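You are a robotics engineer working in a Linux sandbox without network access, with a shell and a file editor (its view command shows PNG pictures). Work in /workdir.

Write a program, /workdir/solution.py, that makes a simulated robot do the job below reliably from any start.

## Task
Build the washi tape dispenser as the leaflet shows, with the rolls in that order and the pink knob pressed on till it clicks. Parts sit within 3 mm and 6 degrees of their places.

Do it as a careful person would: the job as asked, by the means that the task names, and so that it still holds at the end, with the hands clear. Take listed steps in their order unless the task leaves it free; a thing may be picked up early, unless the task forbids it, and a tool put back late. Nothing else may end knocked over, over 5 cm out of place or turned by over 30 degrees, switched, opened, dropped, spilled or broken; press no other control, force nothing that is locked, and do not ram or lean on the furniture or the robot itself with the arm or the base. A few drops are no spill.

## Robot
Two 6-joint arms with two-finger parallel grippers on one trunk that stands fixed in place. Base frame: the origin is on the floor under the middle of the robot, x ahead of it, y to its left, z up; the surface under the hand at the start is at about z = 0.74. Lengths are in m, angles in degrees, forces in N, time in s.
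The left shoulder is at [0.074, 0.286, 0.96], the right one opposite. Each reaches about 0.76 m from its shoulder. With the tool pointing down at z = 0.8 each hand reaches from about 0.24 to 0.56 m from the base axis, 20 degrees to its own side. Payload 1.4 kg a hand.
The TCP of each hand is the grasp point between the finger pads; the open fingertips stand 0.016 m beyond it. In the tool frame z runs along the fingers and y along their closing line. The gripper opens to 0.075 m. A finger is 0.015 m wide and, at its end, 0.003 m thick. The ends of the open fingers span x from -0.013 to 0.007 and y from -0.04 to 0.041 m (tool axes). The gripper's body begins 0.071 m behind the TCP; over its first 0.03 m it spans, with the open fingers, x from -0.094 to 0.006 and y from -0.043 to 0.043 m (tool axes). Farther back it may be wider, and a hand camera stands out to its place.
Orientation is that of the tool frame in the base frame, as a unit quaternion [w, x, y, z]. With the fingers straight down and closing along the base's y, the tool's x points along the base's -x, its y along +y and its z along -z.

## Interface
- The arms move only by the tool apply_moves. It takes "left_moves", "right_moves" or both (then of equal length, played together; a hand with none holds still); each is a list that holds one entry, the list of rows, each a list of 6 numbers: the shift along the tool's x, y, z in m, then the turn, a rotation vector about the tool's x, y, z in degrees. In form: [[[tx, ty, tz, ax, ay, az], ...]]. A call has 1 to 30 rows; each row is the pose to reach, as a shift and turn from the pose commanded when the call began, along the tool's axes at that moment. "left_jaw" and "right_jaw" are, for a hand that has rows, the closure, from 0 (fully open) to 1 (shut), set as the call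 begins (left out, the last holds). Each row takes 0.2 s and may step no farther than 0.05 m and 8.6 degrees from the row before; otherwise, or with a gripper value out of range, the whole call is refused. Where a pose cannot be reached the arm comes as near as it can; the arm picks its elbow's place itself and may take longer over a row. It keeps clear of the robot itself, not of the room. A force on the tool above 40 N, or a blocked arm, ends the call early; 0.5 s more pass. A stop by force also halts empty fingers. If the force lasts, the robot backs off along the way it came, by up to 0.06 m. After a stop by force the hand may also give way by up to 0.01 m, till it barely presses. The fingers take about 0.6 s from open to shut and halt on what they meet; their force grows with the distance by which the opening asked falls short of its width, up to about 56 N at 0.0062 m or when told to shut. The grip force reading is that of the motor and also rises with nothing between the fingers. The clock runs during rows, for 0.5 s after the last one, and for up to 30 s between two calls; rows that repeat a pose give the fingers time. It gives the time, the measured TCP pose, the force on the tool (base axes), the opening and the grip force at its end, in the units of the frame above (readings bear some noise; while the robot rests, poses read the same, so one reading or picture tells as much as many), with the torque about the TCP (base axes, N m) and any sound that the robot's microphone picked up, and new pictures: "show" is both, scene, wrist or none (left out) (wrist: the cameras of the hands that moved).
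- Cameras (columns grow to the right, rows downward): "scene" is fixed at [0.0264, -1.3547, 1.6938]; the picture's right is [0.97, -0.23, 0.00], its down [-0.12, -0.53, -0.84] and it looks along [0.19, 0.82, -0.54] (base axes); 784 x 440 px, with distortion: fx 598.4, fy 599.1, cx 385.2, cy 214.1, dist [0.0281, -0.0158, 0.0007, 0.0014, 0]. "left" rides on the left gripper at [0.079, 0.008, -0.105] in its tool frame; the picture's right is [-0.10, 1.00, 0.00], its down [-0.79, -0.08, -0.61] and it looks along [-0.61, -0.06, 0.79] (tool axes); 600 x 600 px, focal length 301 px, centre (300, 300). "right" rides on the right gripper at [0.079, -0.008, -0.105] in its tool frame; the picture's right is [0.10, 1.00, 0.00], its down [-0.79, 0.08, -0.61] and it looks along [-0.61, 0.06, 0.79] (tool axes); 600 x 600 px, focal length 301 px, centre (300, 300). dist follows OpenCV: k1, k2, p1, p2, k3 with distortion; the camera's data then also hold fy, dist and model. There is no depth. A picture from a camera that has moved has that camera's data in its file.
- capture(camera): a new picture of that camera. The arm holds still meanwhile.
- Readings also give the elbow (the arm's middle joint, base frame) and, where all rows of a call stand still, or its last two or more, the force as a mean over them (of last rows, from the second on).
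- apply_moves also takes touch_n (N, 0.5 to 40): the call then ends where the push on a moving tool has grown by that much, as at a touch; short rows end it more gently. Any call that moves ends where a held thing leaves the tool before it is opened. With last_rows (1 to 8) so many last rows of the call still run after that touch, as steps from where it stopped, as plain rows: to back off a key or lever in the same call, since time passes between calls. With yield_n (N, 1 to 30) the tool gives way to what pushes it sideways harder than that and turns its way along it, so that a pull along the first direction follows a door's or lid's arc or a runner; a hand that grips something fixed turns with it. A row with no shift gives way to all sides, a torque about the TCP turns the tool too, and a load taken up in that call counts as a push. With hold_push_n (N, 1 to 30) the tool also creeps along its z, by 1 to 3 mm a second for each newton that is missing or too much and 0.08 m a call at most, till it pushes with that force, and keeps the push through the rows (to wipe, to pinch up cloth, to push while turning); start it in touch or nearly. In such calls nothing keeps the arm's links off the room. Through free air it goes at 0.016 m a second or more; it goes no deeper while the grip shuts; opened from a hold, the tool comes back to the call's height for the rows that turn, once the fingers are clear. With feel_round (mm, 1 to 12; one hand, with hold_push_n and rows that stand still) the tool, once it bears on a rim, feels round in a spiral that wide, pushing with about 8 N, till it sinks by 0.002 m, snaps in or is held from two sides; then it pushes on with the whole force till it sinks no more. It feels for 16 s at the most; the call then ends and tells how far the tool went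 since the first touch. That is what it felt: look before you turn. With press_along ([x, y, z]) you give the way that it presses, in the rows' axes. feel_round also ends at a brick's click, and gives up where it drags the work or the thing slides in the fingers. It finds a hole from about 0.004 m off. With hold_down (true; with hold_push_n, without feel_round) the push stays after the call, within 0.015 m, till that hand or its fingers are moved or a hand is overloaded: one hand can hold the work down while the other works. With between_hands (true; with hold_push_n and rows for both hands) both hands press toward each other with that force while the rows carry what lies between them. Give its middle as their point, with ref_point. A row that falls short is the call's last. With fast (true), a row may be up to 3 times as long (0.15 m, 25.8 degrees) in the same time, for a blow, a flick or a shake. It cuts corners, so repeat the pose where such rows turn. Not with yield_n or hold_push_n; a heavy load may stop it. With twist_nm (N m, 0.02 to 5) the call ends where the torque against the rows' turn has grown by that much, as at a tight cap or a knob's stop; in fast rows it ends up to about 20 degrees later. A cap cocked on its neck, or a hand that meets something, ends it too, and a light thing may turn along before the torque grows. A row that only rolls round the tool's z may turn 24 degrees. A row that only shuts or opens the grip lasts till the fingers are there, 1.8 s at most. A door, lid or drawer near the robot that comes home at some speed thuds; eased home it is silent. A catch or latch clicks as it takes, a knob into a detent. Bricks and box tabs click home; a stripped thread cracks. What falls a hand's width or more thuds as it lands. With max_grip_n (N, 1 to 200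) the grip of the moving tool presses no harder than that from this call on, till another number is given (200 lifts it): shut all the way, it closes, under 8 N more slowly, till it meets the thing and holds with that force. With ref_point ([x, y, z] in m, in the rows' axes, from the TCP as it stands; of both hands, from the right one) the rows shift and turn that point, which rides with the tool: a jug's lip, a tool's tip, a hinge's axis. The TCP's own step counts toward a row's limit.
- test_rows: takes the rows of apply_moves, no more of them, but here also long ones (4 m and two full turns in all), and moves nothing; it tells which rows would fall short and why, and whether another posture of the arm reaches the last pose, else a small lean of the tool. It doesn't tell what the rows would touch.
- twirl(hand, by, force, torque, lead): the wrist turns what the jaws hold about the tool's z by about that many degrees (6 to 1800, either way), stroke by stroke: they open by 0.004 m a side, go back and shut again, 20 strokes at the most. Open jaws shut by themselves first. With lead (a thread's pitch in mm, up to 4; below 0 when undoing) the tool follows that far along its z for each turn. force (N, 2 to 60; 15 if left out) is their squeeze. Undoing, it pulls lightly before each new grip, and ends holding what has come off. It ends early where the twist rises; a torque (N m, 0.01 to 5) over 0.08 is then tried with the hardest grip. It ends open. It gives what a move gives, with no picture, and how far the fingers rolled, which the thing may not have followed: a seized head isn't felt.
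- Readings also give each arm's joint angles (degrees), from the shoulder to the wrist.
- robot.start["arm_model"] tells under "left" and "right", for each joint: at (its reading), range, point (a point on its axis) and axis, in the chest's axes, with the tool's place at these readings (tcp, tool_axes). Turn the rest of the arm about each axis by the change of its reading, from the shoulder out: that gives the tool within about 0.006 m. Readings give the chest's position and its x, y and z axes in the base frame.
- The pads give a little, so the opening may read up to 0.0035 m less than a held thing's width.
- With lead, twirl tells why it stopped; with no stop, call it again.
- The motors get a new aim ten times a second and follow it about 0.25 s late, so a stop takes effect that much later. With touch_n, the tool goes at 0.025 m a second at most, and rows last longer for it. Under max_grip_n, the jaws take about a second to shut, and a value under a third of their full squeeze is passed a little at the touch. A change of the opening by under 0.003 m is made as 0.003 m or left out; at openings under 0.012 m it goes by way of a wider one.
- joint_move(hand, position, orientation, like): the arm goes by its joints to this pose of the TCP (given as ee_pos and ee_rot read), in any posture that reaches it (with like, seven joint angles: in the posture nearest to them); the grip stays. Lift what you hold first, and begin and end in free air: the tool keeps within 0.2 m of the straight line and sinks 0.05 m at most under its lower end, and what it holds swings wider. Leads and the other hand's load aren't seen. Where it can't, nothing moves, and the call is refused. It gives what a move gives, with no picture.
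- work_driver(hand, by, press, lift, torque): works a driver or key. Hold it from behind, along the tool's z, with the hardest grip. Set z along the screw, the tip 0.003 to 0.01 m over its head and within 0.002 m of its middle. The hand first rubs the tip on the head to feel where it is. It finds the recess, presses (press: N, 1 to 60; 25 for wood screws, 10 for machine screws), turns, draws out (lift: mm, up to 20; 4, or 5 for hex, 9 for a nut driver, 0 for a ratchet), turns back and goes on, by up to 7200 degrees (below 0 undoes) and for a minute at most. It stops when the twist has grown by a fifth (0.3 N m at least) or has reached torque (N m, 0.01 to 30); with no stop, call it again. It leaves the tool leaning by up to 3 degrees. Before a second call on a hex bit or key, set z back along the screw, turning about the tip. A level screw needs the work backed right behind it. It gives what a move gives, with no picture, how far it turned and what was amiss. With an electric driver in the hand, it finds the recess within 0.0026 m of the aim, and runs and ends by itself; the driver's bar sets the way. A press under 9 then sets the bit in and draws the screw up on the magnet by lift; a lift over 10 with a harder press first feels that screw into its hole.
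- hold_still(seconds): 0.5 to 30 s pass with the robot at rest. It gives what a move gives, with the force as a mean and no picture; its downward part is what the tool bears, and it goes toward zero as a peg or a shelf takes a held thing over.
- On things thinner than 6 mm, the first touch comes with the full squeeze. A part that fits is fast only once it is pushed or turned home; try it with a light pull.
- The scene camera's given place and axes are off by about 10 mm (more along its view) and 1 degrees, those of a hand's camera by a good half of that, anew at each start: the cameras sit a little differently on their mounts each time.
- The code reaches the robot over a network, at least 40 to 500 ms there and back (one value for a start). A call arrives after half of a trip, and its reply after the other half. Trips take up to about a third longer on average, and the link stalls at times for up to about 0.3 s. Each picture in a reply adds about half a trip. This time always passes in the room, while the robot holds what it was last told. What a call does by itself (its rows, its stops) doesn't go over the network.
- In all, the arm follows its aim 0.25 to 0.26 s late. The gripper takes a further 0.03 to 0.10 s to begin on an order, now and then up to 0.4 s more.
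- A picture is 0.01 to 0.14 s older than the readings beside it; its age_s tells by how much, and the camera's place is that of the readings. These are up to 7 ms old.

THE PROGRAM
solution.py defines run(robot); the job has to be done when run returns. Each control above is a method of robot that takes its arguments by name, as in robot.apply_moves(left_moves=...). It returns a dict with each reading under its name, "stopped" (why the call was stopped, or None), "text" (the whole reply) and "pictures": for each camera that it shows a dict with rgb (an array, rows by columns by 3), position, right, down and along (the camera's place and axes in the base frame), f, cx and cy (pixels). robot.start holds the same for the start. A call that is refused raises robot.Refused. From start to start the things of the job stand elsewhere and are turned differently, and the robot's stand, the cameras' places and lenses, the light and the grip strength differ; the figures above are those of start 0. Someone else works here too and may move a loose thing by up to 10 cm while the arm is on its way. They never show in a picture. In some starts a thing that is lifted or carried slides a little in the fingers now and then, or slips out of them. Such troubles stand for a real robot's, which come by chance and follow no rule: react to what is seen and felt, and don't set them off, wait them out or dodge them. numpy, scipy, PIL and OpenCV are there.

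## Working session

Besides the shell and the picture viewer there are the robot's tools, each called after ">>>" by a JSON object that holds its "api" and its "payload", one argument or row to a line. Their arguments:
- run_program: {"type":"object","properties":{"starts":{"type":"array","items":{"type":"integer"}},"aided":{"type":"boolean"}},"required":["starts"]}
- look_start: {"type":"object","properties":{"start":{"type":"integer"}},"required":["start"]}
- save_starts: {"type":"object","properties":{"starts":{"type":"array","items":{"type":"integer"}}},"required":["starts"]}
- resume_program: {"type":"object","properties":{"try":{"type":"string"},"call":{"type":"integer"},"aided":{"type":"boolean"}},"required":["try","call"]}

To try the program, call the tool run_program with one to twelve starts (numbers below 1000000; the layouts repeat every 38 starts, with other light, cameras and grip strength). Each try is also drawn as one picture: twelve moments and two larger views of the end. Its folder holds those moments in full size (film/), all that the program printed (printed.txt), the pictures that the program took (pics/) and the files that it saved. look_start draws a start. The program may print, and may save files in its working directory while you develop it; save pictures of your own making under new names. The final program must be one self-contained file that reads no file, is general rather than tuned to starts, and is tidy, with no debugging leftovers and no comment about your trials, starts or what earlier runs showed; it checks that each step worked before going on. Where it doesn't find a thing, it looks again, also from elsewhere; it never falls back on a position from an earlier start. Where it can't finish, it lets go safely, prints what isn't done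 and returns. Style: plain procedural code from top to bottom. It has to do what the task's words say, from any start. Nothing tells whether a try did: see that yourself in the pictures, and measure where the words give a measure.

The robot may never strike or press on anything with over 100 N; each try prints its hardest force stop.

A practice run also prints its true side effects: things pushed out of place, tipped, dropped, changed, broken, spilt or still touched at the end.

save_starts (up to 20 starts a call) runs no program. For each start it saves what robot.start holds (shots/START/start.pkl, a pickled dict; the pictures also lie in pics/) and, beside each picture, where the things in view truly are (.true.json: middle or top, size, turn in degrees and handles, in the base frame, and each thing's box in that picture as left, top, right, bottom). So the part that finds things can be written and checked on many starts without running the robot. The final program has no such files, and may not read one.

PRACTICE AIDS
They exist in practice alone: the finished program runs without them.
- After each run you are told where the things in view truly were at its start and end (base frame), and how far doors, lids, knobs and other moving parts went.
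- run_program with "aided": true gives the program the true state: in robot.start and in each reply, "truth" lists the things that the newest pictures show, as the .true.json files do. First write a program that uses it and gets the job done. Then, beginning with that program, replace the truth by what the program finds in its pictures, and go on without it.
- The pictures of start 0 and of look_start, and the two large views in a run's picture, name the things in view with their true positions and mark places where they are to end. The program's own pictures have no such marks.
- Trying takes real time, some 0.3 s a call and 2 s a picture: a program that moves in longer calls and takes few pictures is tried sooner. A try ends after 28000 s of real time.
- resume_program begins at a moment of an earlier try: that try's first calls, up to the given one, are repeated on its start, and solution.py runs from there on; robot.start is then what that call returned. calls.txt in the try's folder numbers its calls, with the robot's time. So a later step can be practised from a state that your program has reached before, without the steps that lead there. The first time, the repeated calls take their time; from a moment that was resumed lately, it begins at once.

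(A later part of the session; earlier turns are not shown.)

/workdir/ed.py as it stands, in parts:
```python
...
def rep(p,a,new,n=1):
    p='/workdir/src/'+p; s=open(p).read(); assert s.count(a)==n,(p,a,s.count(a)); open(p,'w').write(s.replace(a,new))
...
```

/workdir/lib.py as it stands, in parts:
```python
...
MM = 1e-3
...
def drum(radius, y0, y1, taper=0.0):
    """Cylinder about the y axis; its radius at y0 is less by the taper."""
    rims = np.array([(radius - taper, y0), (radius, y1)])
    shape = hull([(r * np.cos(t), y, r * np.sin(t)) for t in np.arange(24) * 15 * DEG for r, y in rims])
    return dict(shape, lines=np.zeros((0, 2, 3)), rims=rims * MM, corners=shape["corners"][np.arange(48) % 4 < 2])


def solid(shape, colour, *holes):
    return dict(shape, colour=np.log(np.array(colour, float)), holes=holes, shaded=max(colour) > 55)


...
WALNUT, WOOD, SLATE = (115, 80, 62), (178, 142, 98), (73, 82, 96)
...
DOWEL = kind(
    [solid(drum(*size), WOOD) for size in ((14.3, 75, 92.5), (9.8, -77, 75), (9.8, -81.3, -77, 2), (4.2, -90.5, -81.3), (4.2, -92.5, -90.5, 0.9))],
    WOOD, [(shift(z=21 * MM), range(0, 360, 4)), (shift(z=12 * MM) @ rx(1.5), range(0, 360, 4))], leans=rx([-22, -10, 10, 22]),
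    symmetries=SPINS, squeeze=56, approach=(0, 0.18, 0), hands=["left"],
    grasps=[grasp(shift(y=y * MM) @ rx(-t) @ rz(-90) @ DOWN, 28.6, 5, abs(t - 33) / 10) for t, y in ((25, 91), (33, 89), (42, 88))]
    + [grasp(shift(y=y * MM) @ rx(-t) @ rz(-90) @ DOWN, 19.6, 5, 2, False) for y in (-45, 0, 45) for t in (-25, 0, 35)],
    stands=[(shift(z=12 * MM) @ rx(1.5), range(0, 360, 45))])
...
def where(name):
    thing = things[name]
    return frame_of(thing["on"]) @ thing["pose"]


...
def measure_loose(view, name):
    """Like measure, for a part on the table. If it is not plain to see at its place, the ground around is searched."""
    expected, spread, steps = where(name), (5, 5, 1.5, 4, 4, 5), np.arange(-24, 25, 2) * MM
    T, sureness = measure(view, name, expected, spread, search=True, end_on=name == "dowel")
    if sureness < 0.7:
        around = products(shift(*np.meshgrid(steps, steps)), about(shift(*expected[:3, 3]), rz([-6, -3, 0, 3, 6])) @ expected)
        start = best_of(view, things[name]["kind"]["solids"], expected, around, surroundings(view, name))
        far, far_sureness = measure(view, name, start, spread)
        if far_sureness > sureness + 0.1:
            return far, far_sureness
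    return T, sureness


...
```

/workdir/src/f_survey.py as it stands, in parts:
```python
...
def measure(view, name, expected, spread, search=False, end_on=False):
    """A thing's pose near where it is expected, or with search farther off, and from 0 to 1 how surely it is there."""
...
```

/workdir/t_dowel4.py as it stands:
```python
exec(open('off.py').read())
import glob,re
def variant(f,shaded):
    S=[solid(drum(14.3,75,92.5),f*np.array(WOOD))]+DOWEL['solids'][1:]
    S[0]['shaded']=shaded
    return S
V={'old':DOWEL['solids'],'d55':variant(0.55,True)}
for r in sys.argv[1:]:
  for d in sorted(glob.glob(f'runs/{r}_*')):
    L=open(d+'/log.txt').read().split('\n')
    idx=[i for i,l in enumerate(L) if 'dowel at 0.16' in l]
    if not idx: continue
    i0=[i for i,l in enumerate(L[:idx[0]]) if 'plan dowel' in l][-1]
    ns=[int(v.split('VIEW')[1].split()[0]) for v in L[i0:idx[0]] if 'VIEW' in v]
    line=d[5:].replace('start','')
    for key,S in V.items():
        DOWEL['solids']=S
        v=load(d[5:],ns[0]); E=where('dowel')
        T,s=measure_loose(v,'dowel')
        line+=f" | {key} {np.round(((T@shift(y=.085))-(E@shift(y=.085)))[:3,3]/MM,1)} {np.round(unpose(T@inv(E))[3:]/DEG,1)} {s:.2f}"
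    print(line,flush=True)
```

```bash
cd /workdir; python3 - <<'E'
exec(open('/workdir/ed.py').read())
rep(C,'''    [solid(drum(*size), WOOD) for size in ((14.3, 75, 92.5), (9.8, -77, 75), (9.8, -81.3, -77, 2), (4.2, -90.5, -81.3), (4.2, -92.5, -90.5, 0.9))],
''','''    [solid(drum(13.6, 75, 92.5, -0.7), 0.6 * np.array(WOOD))]
    + [solid(drum(*size), WOOD) for size in ((9.5, -77, 75), (9.5, -81.3, -77, 1.8), (4.2, -90.5, -81.3), (4.2, -92.5, -90.5, 0.9))],
''')
rep(C,'DOWN, 19.6, 5, 2, False)','DOWN, 19, 5, 2, False)')
rep(H,'''        far, far_sureness = measure(view, name, start, spread)
''','''        far, far_sureness = measure(view, name, start, spread, end_on=end_on)
''')
rep(H,'''    expected, spread, steps = where(name), (5, 5, 1.5, 4, 4, 5), np.arange(-24, 25, 2) * MM
    T, sureness = measure(view, name, expected, spread, search=True, end_on=name == "dowel")
''','''    expected, spread, steps, end_on = where(name), (5, 5, 1.5, 4, 4, 5), np.arange(-24, 25, 2) * MM, name == "dowel"
    T, sureness = measure(view, name, expected, spread, search=True, end_on=end_on)
''')
E
python3 build.py; sed -i "s/^V=.*/V={'new':DOWEL['solids']}/" t_dowel4.py; (python3 t_dowel4.py 051 > /tmp/a1.txt &  python3 t_dowel4.py 052 > /tmp/a2.txt; wait); paste /tmp/a1.txt /tmp/a2.txt | tr -s ' '; cat resume.py; ls runs/052_start271/state* runs/052_start274/state* runs/051_start251/state* | sed 's/runs.//' | tr '\n' ' '; ls exp | tail -5; sed -n 1,148p src/f_survey.py; sed -n 172,221p src/f_survey.py
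```

```text
051_214 | new [ 1.7 -0. -0.6] [-0.3 -0. 0.1] 0.79	052_267 | new [ 1.7 -0. 1.1] [ 0.2 0. -0.1] 0.81
051_221 | new [ 1.1 -0. -0.5] [-0.4 -0. -0.3] 0.83	052_268 | new [ 1.4 -0. -0.6] [-0.5 0. -0.4] 0.77
051_224 | new [ 1.5 -0. 1.5] [ 0.5 -0. 0.2] 0.82	052_270 | new [2.3 0. 1.4] [ 0.2 -0. -0.1] 0.80
051_231 | new [2. 0. 0.] [ 0. 0. -0.4] 0.80	052_271 | new [ 0.6 -0. -0.2] [-0.2 0. 0.4] 0.87
051_243 | new [0.3 0.1 0.1] [ 0.1 0. -0.1] 0.80	052_273 | new [ 1.3 -0. -1.3] [-0.5 0. -0.4] 0.85
051_248 | new [ 1.2 -0. 0.3] [ 0.1 0. -0.1] 0.80	052_274 | new [1.8 0. 0.2] [-0.3 -0. 0.1] 0.74
051_251 | new [3.6 0. 1.3] [ 0.2 -0. 0. ] 0.86	052_275 | new [ 0.7 -0. 0.4] [ 0.1 -0. 0.2] 0.82
051_252 | new [2. 0. 1.1] [-0. 0. -0.] 0.76	052_276 | new [ 2.1 -0. 0.1] [-0. -0. 0.2] 0.84
051_257 | new [ 1.8 -0.1 2.5] [ 1.5 -0. 1. ] 0.83	052_277 | new [ 0.5 -0. -0.9] [-0.3 0. -0.4] 0.81
051_258 | new [ 1.2 -0. -1.3] [-0.6 0. -0.1] 0.75	052_278 | new [ 1.6 -0. 0.2] [ 0.2 -0. 0.1] 0.95
051_260 | new [ 1.2 -0. 0.4] [-0.1 0. -0.1] 0.80	052_279 | new [ 0.6 -0. 1. ] [ 0.1 -0. -0.1] 0.90
051_265 | new [ 0.7 -0. 0.9] [ 0.3 0. -0.1] 0.79	052_297 | new [ 2.1 0. -0.6] [-0.2 -0. -0.2] 0.84
# resume.py run statefile exp : builds solution.py with an embedded state
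import sys,pickle,subprocess,base64
run,st,exp=sys.argv[1:4]
subprocess.run(['python3','build.py',exp])
s=pickle.load(open(f'runs/{run}/{st}.pkl','rb')); s.pop('view',None)
open('solution.py','a').write('''

STATE=pickle.loads(__import__('base64').b64decode(%r))
def restore(robot):
    K={"base": BASE, "dowel": DOWEL, "left cheek": CHEEK, "right cheek": CHEEK, "bar": BAR, "knob": KNOB, **ROLLS}
    things.update({k:dict(dict(tried=[])|t,kind=K[k]) for k,t in STATE['things'].items()})
    arms.update({h:dict(a,views=[]) for h,a in STATE['arms'].items()})
    fixtures[:]=[(globals()[k],T) for k,T in STATE['fixtures']]
    return Counting(robot)
''' % base64.b64encode(pickle.dumps(s)))
print('calls',s.get('calls'))
051_start251/state046.pkl 051_start251/state075.pkl 051_start251/state101.pkl 051_start251/state134.pkl 051_start251/state168.pkl 051_start251/state206.pkl 051_start251/state238.pkl 051_start251/state271.pkl 051_start251/state318.pkl 051_start251/state383.pkl 051_start251/state421.pkl 051_start251/state441.pkl 052_start271/state046.pkl 052_start271/state064.pkl 052_start271/state080.pkl 052_start271/state117.pkl 052_start271/state165.pkl 052_start271/state219.pkl 052_start271/state251.pkl 052_start271/state281.pkl 052_start271/state312.pkl 052_start274/state043.pkl 052_start274/state060.pkl 052_start274/state078.pkl 052_start274/state114.pkl 052_start274/state146.pkl 052_start274/state181.pkl 052_start274/state213.pkl 052_start274/state254.pkl 052_start274/state286.pkl 052_start274/state381.pkl 052_start274/state417.pkl 052_start274/state435.pkl plat.py
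rep.py
seat.py
survey.py
sweep.py


# ---------------------------------------------------------------- calibration
# The readings are off by joint offsets, a shifted foot and a shifted camera. The open fingers in the picture tell
# where the camera sits, and pictures of the dispenser's base from several sides tell the rest.

def begin(robot):
    start = robot.start
    for hand in HANDS:
        axes, picture = start["arm_model"][hand]["point"], start["pictures"][hand]
        foot = shift(*(np.array(start["chest position"]) + [axes[0][0], axes[0][1], axes[1][2]]))
        mount = inv(read_pose(start, hand)) @ read_camera(picture)
        arms[hand] = dict(foot=foot, true_foot=foot, offsets=np.zeros(6), mount=mount, given_mount=mount, q=np.zeros(6),
                          park=angles(inv(foot) @ shift(0.28, 0.47 * SIDE[hand], 0.97) @ DOWN), views=[])
    note(start)
    kinds = {"base": BASE, "dowel": DOWEL, "left cheek": CHEEK, "right cheek": CHEEK, "bar": BAR, "knob": KNOB, **ROLLS}
    things.update({name: dict(kind=what, on=None, pose=None, last=shift(0.4, 0, BOARD_TOP), tried=[]) for name, what in kinds.items()})
    fixtures[:] = [(PLATFORM, shift(z=arms["left"]["foot"][2, 3])), (TABLE, shift(0.6, 0, BOARD_TOP))]
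    for hand in HANDS:
        take_aim(robot, hand)


def place_base(T):
    things["base"].update(pose=T, seen=True)
    fixtures[2:] = [(BOARD, T)] + [(LEAFLET_ROOM, T @ shift(0.145, y, -BOARD_THICKNESS)) for y in (-0.2, 0.2)]


def rough_base(view, expected):
    """The base's pose in a view whose camera may be some degrees off."""
    X = inv(view["camera"]) @ expected
    sight = X[:3, 3] / np.linalg.norm(X[:3, 3])
    grid = np.arange(-0.17, 0.171, 0.012)
    turns = products(products(turn(0, grid), turn(1, grid)), np.array([pose(np.r_[0, 0, 0, sight * a * DEG]) for a in (-7, -3.5, 0, 3.5, 7)]))
    others = surroundings(view, "base")[-6:]
    ranges = shift(*np.outer(X[:3, 3], (-0.12, -0.06, 0, 0.06, 0.12))) @ X
    best = best_of(view, BASE["solids"], expected, view["camera"] @ products(turns, ranges), [(BOARD, expected)] + others), 0
    for pockets in (0, 0, 1, -1):
        start = best[0] @ shift(y=pockets * POCKET_PITCH)
        found = fit(view, BASE["solids"], start, [(BOARD, start)] + others, (30, 30, 30, 6, 6, 6), reaches=(16, 10, 6, 3, 3))
        best = max(best, found, key=lambda item: item[1])
        if best[1] > 0.93:
            break
    return best


def look_from(robot, hand, T):
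    """The view from a tool pose, or None if the arm does not get there."""
    try:
        travel(robot, hand, T)
    except Failed:
        return None
    return snap(robot, hand)


def find_base(robot, hand):
    for x, y, pitch in ((0.38, 0.06, 18), (0.46, 0.0, 25), (0.36, 0.2, 15), (0.3, -0.03, 10)):
        view = look_from(robot, hand, shift(x, y * SIDE[hand], 0.98) @ ry(-pitch) @ DOWN)
        if view is None:
            continue
        found = [rough_base(view, T) for _, T in guesses(view, BASE, shift(z=BOARD_TOP), range(-10, 11, 5), 2)]
        T, share = max(found, key=lambda item: item[1], default=(None, 0))
        log("first base view", share)
        if share > 0.8:
            arms[hand]["views"].append(dict(view, base=inv(view["camera"]) @ T))
            return T
    raise Failed("the dispenser's base is not in sight")


def base_views(hand, count):
    """Tool poses that show the base, as unlike each other as the arm allows."""
    turns = products(products(rz(np.arange(-100, 101, 20)), ry(-np.arange(-10, 51, 15))), rx([-25, 0, 25]) @ DOWN)
    tools = shift(*things["base"]["pose"][:3, 3]) @ products(turns, shift(x=[-0.015, -0.03], z=[-0.12, -0.19]))
    q = angles_for(hand, tools)
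    q = q[(leeway(hand, q) > 8) & (tools[:, 2, 3] > BOARD_TOP + 0.10)]
    q = q[arm_clearance(hand, q, FULL_OPENING, obstacles(hand)) > 0.025]
    chosen = [arms[hand]["q"]]
    for _ in range(count):
        chosen.append(q[np.linalg.norm((q[:, None] - chosen) * [2, 1, 1, 1, 1.5, 0.7], axis=2).min(1).argmax()])
    return tool_at(hand, np.array(sorted(chosen[1:], key=lambda q: q[5])))


def calibrate_mount(hand, views):
    """The camera's place on the hand, from the fingers' outline in the mean of some views."""
    arm = arms[hand]
    view = dict(views[0], image=np.mean([view["image"] for view in views], 0), camera=arm["given_mount"])
    shapes = [[hull(body["corners"] / MM + [0, s * view["width"] / 2 / MM, 0]) for body in FINGERS[s]] for s in (1, -1)]
    tips, roots = [[solid(shape, BLACK) for finger in shapes for shape in finger[part]] for part in (slice(2), slice(2, 3))]
    across, along = np.arange(-14, 15) * MM, np.arange(-20, 21, 2) * MM
    shifts = view["camera"] @ shift(*np.meshgrid(across, across, along)).reshape(-1, 4, 4) @ inv(view["camera"])
    T = best_of(view, tips, shift(), shifts, [(roots + PALM[:1], shift())])
    T, share = fit(view, tips, shift(), [(roots + PALM[:1], T)], (6, 6, 8, 0.4, 0.4, 0.4), reaches=(5, 3, 3), start=T)
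    arm["finger_mount"] = inv(T) @ arm["given_mount"] if share > 0.5 else None
    log("mount", hand, share, unpose(inv(arm["given_mount"]) @ inv(T) @ arm["given_mount"]) / ([MM] * 3 + [DEG] * 3))


def calibrate():
    """Fits both arms' errors and the base's place to all views of the base."""
    base = things["base"]["pose"]
    scale = np.r_[np.tile([3 * DEG] * 6 + [9 * MM] * 3 + [0.4 * DEG] * 3 + [4 * MM] * 3 + [0.5 * DEG] * 3, 2), 0.1, 0.1, 10 * DEG]
    hands = [hand for hand in HANDS if arms[hand]["views"]]
    angles_seen = {hand: np.array([view["q"] for view in arms[hand]["views"]]) for hand in hands}
    bases_seen = {hand: np.array([view["base"] for view in arms[hand]["views"]]) for hand in hands}

    def adopt(x):
        for hand, errors in zip(HANDS, (x * scale)[:36].reshape(2, 3, 6)):
            arm = arms[hand]
            arm.update(offsets=errors[0], true_foot=arm["foot"] @ pose(errors[1]), mount=arm["given_mount"] @ pose(errors[2]))
        dx, dy, yaw = (x * scale)[36:]
        return shift(base[0, 3] + dx, base[1, 3] + dy, BOARD_TOP) @ turn(2, yaw)

    def misfit(x):
        T, misses = adopt(x), [x]
        for hand in hands:
            arm = arms[hand]
            seen = tool_at(hand, angles_seen[hand]) @ arm["mount"] @ bases_seen[hand]
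            misses.append((unpose(inv(T) @ seen) / ([1.0 * MM] * 3 + [0.3 * DEG] * 3)).ravel())
            if arm.get("finger_mount") is not None:
                misses.append(unpose(inv(arm["mount"]) @ arm["finger_mount"]) / ([0.7 * MM] * 3 + [0.3 * DEG] * 3))
        return np.concatenate(misses)

    result = least_squares(misfit, np.zeros(39), loss="soft_l1", f_scale=2.0, max_nfev=25)
    place_base(adopt(result.x))
    log("calibrated", np.sqrt(np.mean(result.fun[39:] ** 2)), things["base"]["pose"][:3, 3] / MM)


def calibrate_arm(robot, hand):
    arm = arms[hand]
    T = find_base(robot, hand)
    if things["base"]["pose"] is None:
        place_base(shift(T[0, 3], T[1, 3], BOARD_TOP))
    calibrate()
    views = []
    for target in base_views(hand, 6):
        view = look_from(robot, hand, target)
        if view is None:
            continue
        views.append(view)
        T, share = rough_base(view, things["base"]["pose"])
        log("base view", share)
        if share > 0.8:
            arm["views"].append(dict(view, base=inv(view["camera"]) @ T))
            calibrate()
    calibrate_mount(hand, views)
    calibrate()


# ---------------------------------------------------------------- finding the parts

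                      if (clearance(carry(T, what["inner"]), taken) < 0).mean() < 0.3
                      and clearance(carry(T, what["skin"]), scene).min() < 0.022]
            for _, view, T in sorted(likely, key=lambda item: -item[0])[:5]:
                T, sureness = measure(view, name, T, (10, 10, 1, 1, 1, 10))
                if 0.2 < sureness < 0.85:
                    tilted, tilted_sureness = measure(view, name, T, (10, 10, 8, 12, 12, 12))
                    if tilted_sureness > sureness + 0.08:
                        T, sureness = tilted, tilted_sureness - 0.08
                found.append((sureness, T))
                if sureness > 0.85 and len(heights) == 1:
                    return found[-1:]
    log("sightings", name, [(round(s, 2), (T[:3, 3] / MM).round()) for s, T in sorted(found, key=lambda item: -item[0])[:4]])
    return sorted([item for item in found if item[0] > 0.35], key=lambda item: -item[0])


def overviews(robot, hand):
    """Views of this hand's side of the table."""
    x, y, _ = fixtures[2][1][:3, 3]
    views = [look_from(robot, hand, shift(min(x + ahead, 0.56), y + aside * SIDE[hand], 0.96) @ ry(-pitch) @ DOWN)
             for ahead, aside, pitch in ((-0.17, 0.06, 0), (-0.02, 0.22, 20), (-0.17, 0.28, 0))]
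    return [view for view in views if view is not None]


def place_leaflet(views):
    base = where("base")
    places = shift(*np.meshgrid(np.arange(0.13, 0.23, 0.005), np.arange(-0.2, 0.2, 0.01)), -BOARD_THICKNESS)
    candidates = products(base @ places, rz(np.arange(-12, 13, 2)))
    scores = sum(edge_scores(view, LEAFLET, base @ shift(0.18, 0, -BOARD_THICKNESS), candidates, surroundings(view)[:-3]) for view in views)
    fixtures[3:] = [(LEAFLET_ROOM, candidates[np.argmax(scores)])]
    log("leaflet", dp(inv(base) @ fixtures[3][1]))


def survey(robot):
    views = []
    for hand in HANDS:
        park(robot, OTHER[hand])
        calibrate_arm(robot, hand)
        views += overviews(robot, hand)
    for view in views:
        view["camera"] = tool_at(view["hand"], view["q"]) @ arms[view["hand"]]["mount"]
    place_leaflet(views)
    for name, thing in list(things.items())[1:]:
        thing["pose"] = next((T for sureness, T in sightings(views, name, thing["kind"]["rests"]) if sureness > 0.55), None)
        log("spot", name, None if thing["pose"] is None else thing["pose"][:3, 3] / MM)
    cheeks = [things[hand + " cheek"] for hand in HANDS]
    if all(cheek["pose"] is not None for cheek in cheeks) and cheeks[0]["pose"][1, 3] < cheeks[1]["pose"][1, 3]:
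        cheeks[0]["pose"], cheeks[1]["pose"] = cheeks[1]["pose"], cheeks[0]["pose"]
    for name, stand in (("left cheek", CHEEK_HOLDER), ("right cheek", CHEEK_HOLDER), ("dowel", DOWEL_RESTS)):
        if things[name]["pose"] is not None:
            T = where(name)
```

>>> {"api": "run_program", "payload": {
  "starts": [251,271,274,280,281,282,283,284,285,286,287,288]
}}

```text
start 251: the program ran to its end; ended at 925 s after 412 calls; force stops 0; side effects: none; picture: runs/053_start251/film.png
truly, at the start (base frame, m): dispenser cheek middle [0.49, 0.25, 0.773], turned -90.0 degrees; dispenser cheek middle [0.49, -0.09, 0.773], turned -90.0 degrees; patterned roll middle [0.561, -0.187, 0.753], turned -62.0 degrees; patterned roll middle [0.565, 0.446, 0.753], turned -137.0 degrees; patterned roll middle [0.619, -0.27, 0.753], turned 7.0 degrees; patterned roll middle [0.72, 0.106, 0.753], turned 118.0 degrees; patterned roll middle [0.433, -0.166, 0.753], turned 33.0 degrees; patterned roll middle [0.736, 0.304, 0.753], turned 133.0 degrees; dowel middle [0.463, 0.081, 0.767], turned 0.0 degrees; tear bar middle [0.52, 0.158, 0.762], turned 103.0 degrees; end knob middle [0.468, -0.234, 0.755], turned -42.0 degrees
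truly, at the end (base frame, m): dispenser cheek middle [0.641, 0.153, 0.777], turned -91.0 degrees; dispenser cheek middle [0.641, 0.007, 0.777], turned -90.0 degrees; patterned roll middle [0.642, 0.132, 0.784], turned 178.0 degrees; patterned roll middle [0.64, 0.112, 0.784], turned 178.0 degrees; patterned roll middle [0.641, 0.091, 0.784], turned 179.0 degrees; patterned roll middle [0.641, 0.069, 0.785], turned 179.0 degrees; patterned roll middle [0.64, 0.048, 0.785], turned -2.0 degrees; patterned roll middle [0.64, 0.027, 0.785], turned -1.0 degrees; dowel middle [0.642, 0.085, 0.784], turned 0.0 degrees; tear bar middle [0.594, 0.08, 0.766], turned 90.0 degrees; end knob middle [0.641, -0.007, 0.783], turned 180.0 degrees

start 271: the program ran to its end; ended at 1048 s after 438 calls; force stops 0; side effects: none; picture: runs/053_start271/film.png
truly, at the start (base frame, m): dispenser cheek middle [0.29, 0.3, 0.773], turned -90.0 degrees; dispenser cheek middle [0.29, -0.04, 0.773], turned -90.0 degrees; patterned roll middle [0.205, -0.135, 0.752], turned -87.0 degrees; patterned roll middle [0.413, 0.368, 0.753], turned 81.0 degrees; patterned roll middle [0.516, -0.04, 0.753], turned -37.0 degrees; patterned roll middle [0.519, 0.238, 0.753], turned -10.0 degrees; patterned roll middle [0.538, -0.146, 0.753], turned -120.0 degrees; patterned roll middle [0.53, 0.408, 0.753], turned -114.0 degrees; dowel middle [0.263, 0.131, 0.767], turned 0.0 degrees; tear bar middle [0.325, 0.13, 0.762], turned -90.0 degrees; end knob middle [0.294, -0.134, 0.755], turned -105.0 degrees; taping board middle [0.38, 0.13, 0.751], turned -90.0 degrees; dispenser base middle [0.426, 0.13, 0.76], turned -90.0 degrees; tape dispenser leaflet middle [0.67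, 0.115, 0.873], turned -91.0 degrees
truly, at the end (base frame, m): dispenser cheek middle [0.441, 0.203, 0.777], turned -90.0 degrees; dispenser cheek middle [0.441, 0.057, 0.777], turned -90.0 degrees; patterned roll middle [0.441, 0.183, 0.784], turned 0.0 degrees; patterned roll middle [0.442, 0.161, 0.784], turned -1.0 degrees; patterned roll middle [0.441, 0.141, 0.784], turned -180.0 degrees; patterned roll middle [0.441, 0.119, 0.784], turned 180.0 degrees; patterned roll middle [0.44, 0.098, 0.784], turned -1.0 degrees; patterned roll middle [0.441, 0.078, 0.784], turned 0.0 degrees; dowel middle [0.441, 0.133, 0.784], turned 0.0 degrees; tear bar middle [0.394, 0.13, 0.766], turned -90.0 degrees; end knob middle [0.441, 0.042, 0.783], turned -180.0 degrees; taping board middle [0.38, 0.13, 0.751], turned -90.0 degrees; dispenser base middle [0.427, 0.13, 0.76], turned -90.0 degrees

start 274: the program ran to its end; ended at 891 s after 388 calls; force stops 0; side effects: none; picture: runs/053_start274/film.png
truly, at the start (base frame, m): dispenser cheek middle [0.44, 0.3, 0.773], turned -90.0 degrees; dispenser cheek middle [0.44, -0.04, 0.773], turned -90.0 degrees; patterned roll middle [0.64, -0.158, 0.753], turned -16.0 degrees; patterned roll middle [0.623, 0.338, 0.753], turned 71.0 degrees; patterned roll middle [0.507, -0.195, 0.753], turned 72.0 degrees; patterned roll middle [0.391, 0.392, 0.753], turned -125.0 degrees; patterned roll middle [0.41, -0.185, 0.753], turned 59.0 degrees; patterned roll middle [0.468, 0.485, 0.753], turned 57.0 degrees; dowel middle [0.413, 0.131, 0.767], turned 0.0 degrees; tear bar middle [0.475, 0.13, 0.762], turned -90.0 degrees; end knob middle [0.465, -0.002, 0.755], turned -133.0 degrees;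 taping board middle [0.53, 0.13, 0.751], turned -90.0 degrees; dispenser base middle [0.576, 0.13, 0.76], turned -90.0 degrees
truly, at the end (base frame, m): dispenser cheek middle [0.591, 0.203, 0.777], turned -90.0 degrees; dispenser cheek middle [0.591, 0.057, 0.777], turned -90.0 degrees; patterned roll middle [0.59, 0.183, 0.784], turned -1.0 degrees; patterned roll middle [0.59, 0.162, 0.784], turned -1.0 degrees; patterned roll middle [0.591, 0.141, 0.784], turned 178.0 degrees; patterned roll middle [0.592, 0.119, 0.784], turned 179.0 degrees; patterned roll middle [0.591, 0.098, 0.784], turned 179.0 degrees; patterned roll middle [0.59, 0.078, 0.785], turned 0.0 degrees; dowel middle [0.59, 0.135, 0.783], turned 0.0 degrees; tear bar middle [0.543, 0.13, 0.766], turned -90.0 degrees; end knob middle [0.59, 0.043, 0.783], turned 180.0 degrees

start 280: the program ran to its end; ended at 807 s after 374 calls; force stops 0; side effects: none; picture: runs/053_start280/film.png
truly, at the start (base frame, m): dispenser cheek middle [0.44, 0.3, 0.773], turned -90.0 degrees; dispenser cheek middle [0.44, -0.04, 0.773], turned -90.0 degrees; patterned roll middle [0.639, -0.199, 0.753], turned 79.0 degrees; patterned roll middle [0.533, 0.302, 0.753], turned 135.0 degrees; patterned roll middle [0.642, -0.075, 0.753], turned -154.0 degrees; patterned roll middle [0.678, 0.308, 0.753], turned -160.0 degrees; patterned roll middle [0.512, -0.069, 0.753], turned -94.0 degrees; patterned roll middle [0.4, 0.378, 0.753], turned -132.0 degrees; dowel middle [0.413, 0.131, 0.767], turned 0.0 degrees; tear bar middle [0.485, 0.19, 0.762], turned 95.0 degrees; end knob middle [0.36, 0.165, 0.754], turned 161.0 degrees; taping board middle [0.53, 0.13, 0.751],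 turned -90.0 degrees; dispenser base middle [0.576, 0.13, 0.76], turned -90.0 degrees
truly, at the end (base frame, m): dispenser cheek middle [0.591, 0.203, 0.777], turned -90.0 degrees; dispenser cheek middle [0.591, 0.057, 0.777], turned -90.0 degrees; patterned roll middle [0.59, 0.182, 0.784], turned 179.0 degrees; patterned roll middle [0.59, 0.162, 0.785], turned 179.0 degrees; patterned roll middle [0.59, 0.14, 0.784], turned 179.0 degrees; patterned roll middle [0.591, 0.119, 0.784], turned -2.0 degrees; patterned roll middle [0.591, 0.098, 0.784], turned -1.0 degrees; patterned roll middle [0.591, 0.077, 0.785], turned -179.0 degrees; dowel middle [0.591, 0.135, 0.784], turned 0.0 degrees; tear bar middle [0.543, 0.13, 0.766], turned 90.0 degrees; end knob middle [0.591, 0.043, 0.783], turned 0.0 degrees

start 281: the program ran to its end; ended at 964 s after 452 calls; force stops 0; side effects: none; picture: runs/053_start281/film.png
truly, at the start (base frame, m): dispenser cheek middle [0.34, 0.25, 0.773], turned -90.0 degrees; dispenser cheek middle [0.34, -0.09, 0.773], turned -90.0 degrees; patterned roll middle [0.494, -0.249, 0.753], turned 105.0 degrees; patterned roll middle [0.386, 0.445, 0.753], turned -147.0 degrees; patterned roll middle [0.387, -0.239, 0.753], turned -87.0 degrees; patterned roll middle [0.421, 0.309, 0.753], turned 108.0 degrees; patterned roll middle [0.55, -0.103, 0.753], turned 136.0 degrees; patterned roll middle [0.377, 0.126, 0.753], turned -71.0 degrees; dowel middle [0.313, 0.081, 0.767], turned 0.0 degrees; tear bar middle [0.391, -0.047, 0.762], turned 178.0 degrees; end knob middle [0.256, 0.004, 0.753], turned -114.0 degrees; taping board middle [0.43, 0.08, 0.751], turned -90.0 degrees; dispenser base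 middle [0.476, 0.08, 0.76], turned -90.0 degrees; tape dispenser leaflet middle [0.73, 0.153, 0.873], turned -85.0 degrees
truly, at the end (base frame, m): dispenser cheek middle [0.491, 0.153, 0.777], turned -90.0 degrees; dispenser cheek middle [0.49, 0.008, 0.777], turned -90.0 degrees; patterned roll middle [0.489, 0.133, 0.784], turned -1.0 degrees; patterned roll middle [0.489, 0.112, 0.784], turned -2.0 degrees; patterned roll middle [0.49, 0.091, 0.785], turned 179.0 degrees; patterned roll middle [0.49, 0.07, 0.785], turned 178.0 degrees; patterned roll middle [0.489, 0.049, 0.784], turned -1.0 degrees; patterned roll middle [0.489, 0.028, 0.784], turned 179.0 degrees; dowel middle [0.491, 0.084, 0.784], turned 0.0 degrees; tear bar middle [0.443, 0.08, 0.766], turned 90.0 degrees; end knob middle [0.49, -0.007, 0.783], turned 0.0 degrees

start 282: the program ran to its end; ended at 926 s after 404 calls; force stops 0; side effects: none; picture: runs/053_start282/film.png
truly, at the start (base frame, m): dispenser cheek middle [0.39, 0.2, 0.773], turned -90.0 degrees; dispenser cheek middle [0.39, -0.14, 0.773], turned -90.0 degrees; patterned roll middle [0.554, -0.188, 0.753], turned -177.0 degrees; patterned roll middle [0.415, 0.342, 0.753], turned -27.0 degrees; patterned roll middle [0.337, -0.313, 0.753], turned 160.0 degrees; patterned roll middle [0.625, -0.061, 0.753], turned -3.0 degrees; patterned roll middle [0.466, -0.246, 0.753], turned -151.0 degrees; patterned roll middle [0.513, 0.334, 0.753], turned 137.0 degrees; dowel middle [0.363, 0.031, 0.767], turned 0.0 degrees; tear bar middle [0.423, 0.085, 0.762], turned -105.0 degrees; end knob middle [0.336, -0.186, 0.755], turned 167.0 degrees; taping board middle [0.48, 0.03, 0.751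], turned -90.0 degrees; dispenser base middle [0.526, 0.03, 0.76], turned -90.0 degrees
truly, at the end (base frame, m): dispenser cheek middle [0.54, 0.103, 0.777], turned -90.0 degrees; dispenser cheek middle [0.54, -0.043, 0.777], turned -90.0 degrees; patterned roll middle [0.541, 0.083, 0.784], turned -1.0 degrees; patterned roll middle [0.54, 0.061, 0.784], turned -1.0 degrees; patterned roll middle [0.54, 0.04, 0.784], turned -1.0 degrees; patterned roll middle [0.539, 0.019, 0.784], turned -180.0 degrees; patterned roll middle [0.539, -0.002, 0.784], turned -180.0 degrees; patterned roll middle [0.54, -0.022, 0.784], turned -180.0 degrees; dowel middle [0.539, 0.035, 0.784], turned 0.0 degrees; tear bar middle [0.493, 0.03, 0.766], turned -90.0 degrees; end knob middle [0.54, -0.057, 0.783], turned -180.0 degrees

start 283: the program ran to its end; ended at 986 s after 436 calls; force stops 0; side effects: none; picture: runs/053_start283/film.png
truly, at the start (base frame, m): dispenser cheek middle [0.34, 0.2, 0.773], turned -90.0 degrees; dispenser cheek middle [0.34, -0.14, 0.773], turned -90.0 degrees; patterned roll middle [0.586, -0.183, 0.753], turned -173.0 degrees; patterned roll middle [0.35, 0.355, 0.753], turned 2.0 degrees; patterned roll middle [0.53, -0.257, 0.753], turned -19.0 degrees; patterned roll middle [0.524, 0.201, 0.753], turned 153.0 degrees; patterned roll middle [0.49, -0.169, 0.753], turned 26.0 degrees; patterned roll middle [0.498, 0.395, 0.753], turned -145.0 degrees; dowel middle [0.313, 0.031, 0.767], turned 0.0 degrees; tear bar middle [0.224, -0.22, 0.747], turned 63.0 degrees; end knob middle [0.318, -0.321, 0.755], turned -58.0 degrees; taping board middle [0.43, 0.03, 0.751], turned -90.0 degrees; dispenser base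 middle [0.476, 0.03, 0.76], turned -90.0 degrees
truly, at the end (base frame, m): dispenser cheek middle [0.49, 0.103, 0.777], turned -90.0 degrees; dispenser cheek middle [0.49, -0.043, 0.777], turned -90.0 degrees; patterned roll middle [0.489, 0.083, 0.784], turned 179.0 degrees; patterned roll middle [0.491, 0.061, 0.784], turned 179.0 degrees; patterned roll middle [0.489, 0.04, 0.785], turned -2.0 degrees; patterned roll middle [0.49, 0.019, 0.784], turned 179.0 degrees; patterned roll middle [0.489, -0.002, 0.784], turned 179.0 degrees; patterned roll middle [0.489, -0.022, 0.784], turned 0.0 degrees; dowel middle [0.491, 0.034, 0.783], turned 0.0 degrees; tear bar middle [0.223, -0.22, 0.747], turned 63.0 degrees; end knob middle [0.49, -0.058, 0.783], turned 180.0 degrees
Stopped, as the bar is out of reach. Not in place: bar

start 284: the program ran to its end; ended at 870 s after 443 calls; force stops 0; side effects: none; picture: runs/053_start284/film.png
truly, at the start (base frame, m): dispenser cheek middle [0.34, 0.25, 0.773], turned -90.0 degrees; dispenser cheek middle [0.34, -0.09, 0.773], turned -90.0 degrees; patterned roll middle [0.589, -0.138, 0.753], turned -1.0 degrees; patterned roll middle [0.58, 0.38, 0.753], turned -106.0 degrees; patterned roll middle [0.477, -0.249, 0.753], turned -151.0 degrees; patterned roll middle [0.565, 0.125, 0.753], turned -169.0 degrees; patterned roll middle [0.361, -0.25, 0.753], turned 87.0 degrees; patterned roll middle [0.3, 0.302, 0.753], turned -99.0 degrees; dowel middle [0.313, 0.081, 0.767], turned 0.0 degrees; tear bar middle [0.404, 0.303, 0.762], turned 93.0 degrees; end knob middle [0.261, -0.183, 0.754], turned 48.0 degrees; taping board middle [0.43, 0.08, 0.751], turned -90.0 degrees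; dispenser base middle [0.476, 0.08, 0.76], turned -90.0 degrees
truly, at the end (base frame, m): dispenser cheek middle [0.491, 0.153, 0.777], turned -90.0 degrees; dispenser cheek middle [0.49, 0.008, 0.777], turned -90.0 degrees; patterned roll middle [0.49, 0.132, 0.785], turned 0.0 degrees; patterned roll middle [0.49, 0.112, 0.784], turned -2.0 degrees; patterned roll middle [0.491, 0.091, 0.784], turned 179.0 degrees; patterned roll middle [0.49, 0.07, 0.784], turned 179.0 degrees; patterned roll middle [0.49, 0.048, 0.784], turned 0.0 degrees; patterned roll middle [0.489, 0.028, 0.784], turned -180.0 degrees; dowel middle [0.49, 0.084, 0.784], turned 0.0 degrees; tear bar middle [0.443, 0.08, 0.766], turned 90.0 degrees; end knob middle [0.49, -0.008, 0.783], turned 180.0 degrees

start 285: the program ran to its end; ended at 1112 s after 500 calls; force stops 0; side effects: none; picture: runs/053_start285/film.png
truly, at the start (base frame, m): dispenser cheek middle [0.34, 0.25, 0.773], turned -90.0 degrees; dispenser cheek middle [0.34, -0.09, 0.773], turned -90.0 degrees; patterned roll middle [0.255, -0.226, 0.752], turned -62.0 degrees; patterned roll middle [0.361, 0.304, 0.753], turned -85.0 degrees; patterned roll middle [0.439, -0.217, 0.753], turned -5.0 degrees; patterned roll middle [0.442, 0.215, 0.753], turned -104.0 degrees; patterned roll middle [0.547, -0.067, 0.753], turned 104.0 degrees; patterned roll middle [0.368, 0.422, 0.753], turned -151.0 degrees; dowel middle [0.313, 0.081, 0.767], turned 0.0 degrees; tear bar middle [0.235, 0.227, 0.747], turned 96.0 degrees; end knob middle [0.429, -0.043, 0.755], turned 3.0 degrees; taping board middle [0.43, 0.08, 0.751], turned -90.0 degrees; dispenser base middle [0.476, 0.08, 0.76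], turned -90.0 degrees; tape dispenser leaflet middle [0.713, 0.065, 0.873], turned -89.0 degrees
truly, at the end (base frame, m): dispenser cheek middle [0.491, 0.152, 0.777], turned -90.0 degrees; dispenser cheek middle [0.491, 0.006, 0.777], turned -90.0 degrees; patterned roll middle [0.491, 0.132, 0.784], turned -2.0 degrees; patterned roll middle [0.491, 0.111, 0.784], turned -2.0 degrees; patterned roll middle [0.492, 0.09, 0.784], turned 178.0 degrees; patterned roll middle [0.491, 0.069, 0.784], turned 179.0 degrees; patterned roll middle [0.49, 0.048, 0.784], turned 0.0 degrees; patterned roll middle [0.49, 0.027, 0.784], turned -179.0 degrees; dowel middle [0.492, 0.083, 0.784], turned 0.0 degrees; tear bar middle [0.436, -0.242, 0.811], turned 178.0 degrees; end knob middle [0.492, -0.009, 0.783], turned 180.0 degrees
Stopped, as the bar is out of reach. Not in place: bar

start 286: the program ran to its end; ended at 906 s after 416 calls; force stops 0; side effects: none; picture: runs/053_start286/film.png
truly, at the start (base frame, m): dispenser cheek middle [0.34, 0.2, 0.773], turned -90.0 degrees; dispenser cheek middle [0.34, -0.14, 0.773], turned -90.0 degrees; patterned roll middle [0.517, -0.24, 0.753], turned -54.0 degrees; patterned roll middle [0.578, 0.156, 0.753], turned 174.0 degrees; patterned roll middle [0.539, -0.316, 0.753], turned -35.0 degrees; patterned roll middle [0.514, 0.33, 0.753], turned 116.0 degrees; patterned roll middle [0.312, -0.295, 0.753], turned 168.0 degrees; patterned roll middle [0.359, 0.272, 0.753], turned -131.0 degrees; dowel middle [0.313, 0.031, 0.767], turned 0.0 degrees; tear bar middle [0.468, -0.141, 0.762], turned -147.0 degrees; end knob middle [0.573, -0.043, 0.755], turned 43.0 degrees; taping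 board middle [0.43, 0.03, 0.751], turned -90.0 degrees; dispenser base middle [0.476, 0.03, 0.76], turned -90.0 degrees
truly, at the end (base frame, m): dispenser cheek middle [0.49, 0.103, 0.777], turned -90.0 degrees; dispenser cheek middle [0.49, -0.043, 0.777], turned -90.0 degrees; patterned roll middle [0.489, 0.082, 0.784], turned 178.0 degrees; patterned roll middle [0.491, 0.061, 0.784], turned 179.0 degrees; patterned roll middle [0.49, 0.04, 0.785], turned 180.0 degrees; patterned roll middle [0.489, 0.019, 0.784], turned 178.0 degrees; patterned roll middle [0.491, -0.002, 0.784], turned 1.0 degrees; patterned roll middle [0.489, -0.022, 0.784], turned 0.0 degrees; dowel middle [0.489, 0.034, 0.784], turned 0.0 degrees; tear bar middle [0.443, 0.03, 0.766], turned -90.0 degrees; end knob middle [0.489, -0.057, 0.783], turned -180.0 degrees

start 287: the program ran to its end; ended at 734 s after 350 calls; force stops 0; side effects: none; picture: runs/053_start287/film.png
truly, at the start (base frame, m): dispenser cheek middle [0.34, 0.2, 0.773], turned -90.0 degrees; dispenser cheek middle [0.34, -0.14, 0.773], turned -90.0 degrees; patterned roll middle [0.526, -0.224, 0.753], turned 38.0 degrees; patterned roll middle [0.479, 0.173, 0.753], turned -6.0 degrees; patterned roll middle [0.378, -0.204, 0.753], turned 8.0 degrees; patterned roll middle [0.412, 0.395, 0.753], turned -172.0 degrees; patterned roll middle [0.283, -0.251, 0.753], turned -7.0 degrees; patterned roll middle [0.266, 0.202, 0.753], turned 174.0 degrees; dowel middle [0.313, 0.031, 0.767], turned 0.0 degrees; tear bar middle [0.579, 0.211, 0.762], turned 148.0 degrees; end knob middle [0.29, -0.186, 0.755], turned -47.0 degrees; taping board middle [0.43, 0.03, 0.751], turned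 -90.0 degrees; dispenser base middle [0.476, 0.03, 0.76], turned -90.0 degrees
truly, at the end (base frame, m): dispenser cheek middle [0.491, 0.103, 0.777], turned -90.0 degrees; dispenser cheek middle [0.491, -0.043, 0.777], turned -90.0 degrees; patterned roll middle [0.489, 0.082, 0.784], turned 179.0 degrees; patterned roll middle [0.489, 0.061, 0.784], turned 179.0 degrees; patterned roll middle [0.49, 0.04, 0.785], turned 179.0 degrees; patterned roll middle [0.489, 0.019, 0.784], turned -2.0 degrees; patterned roll middle [0.49, -0.002, 0.784], turned 180.0 degrees; patterned roll middle [0.489, -0.023, 0.784], turned 0.0 degrees; dowel middle [0.491, 0.034, 0.784], turned 0.0 degrees; tear bar middle [0.443, 0.03, 0.766], turned 90.0 degrees; end knob middle [0.49, -0.058, 0.783], turned 180.0 degrees

start 288: the program ran to its end; ended at 828 s after 370 calls; force stops 0; side effects: none; picture: runs/053_start288/film.png
truly, at the start (base frame, m): dispenser cheek middle [0.34, 0.2, 0.773], turned -90.0 degrees; dispenser cheek middle [0.34, -0.14, 0.773], turned -90.0 degrees; patterned roll middle [0.538, -0.121, 0.753], turned -107.0 degrees; patterned roll middle [0.349, 0.328, 0.753], turned 115.0 degrees; patterned roll middle [0.428, -0.31, 0.753], turned 112.0 degrees; patterned roll middle [0.581, 0.157, 0.753], turned -101.0 degrees; patterned roll middle [0.36, -0.198, 0.753], turned -17.0 degrees; patterned roll middle [0.269, 0.185, 0.753], turned 42.0 degrees; dowel middle [0.313, 0.031, 0.767], turned 0.0 degrees; tear bar middle [0.4, 0.112, 0.762], turned 93.0 degrees; end knob middle [0.302, -0.287, 0.755], turned -107.0 degrees; taping board middle [0.43, 0.03, 0.751], turned -90.0 degrees; dispenser base middle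 [0.476, 0.03, 0.76], turned -90.0 degrees
truly, at the end (base frame, m): dispenser cheek middle [0.491, 0.103, 0.777], turned -90.0 degrees; dispenser cheek middle [0.491, -0.043, 0.777], turned -90.0 degrees; patterned roll middle [0.491, 0.083, 0.784], turned -1.0 degrees; patterned roll middle [0.491, 0.062, 0.784], turned 178.0 degrees; patterned roll middle [0.489, 0.04, 0.784], turned 0.0 degrees; patterned roll middle [0.491, 0.019, 0.784], turned -1.0 degrees; patterned roll middle [0.49, -0.001, 0.784], turned 179.0 degrees; patterned roll middle [0.491, -0.023, 0.784], turned 179.0 degrees; dowel middle [0.492, 0.033, 0.784], turned 180.0 degrees; tear bar middle [0.443, 0.03, 0.766], turned 90.0 degrees; end knob middle [0.491, -0.058, 0.784], turned 0.0 degrees
```

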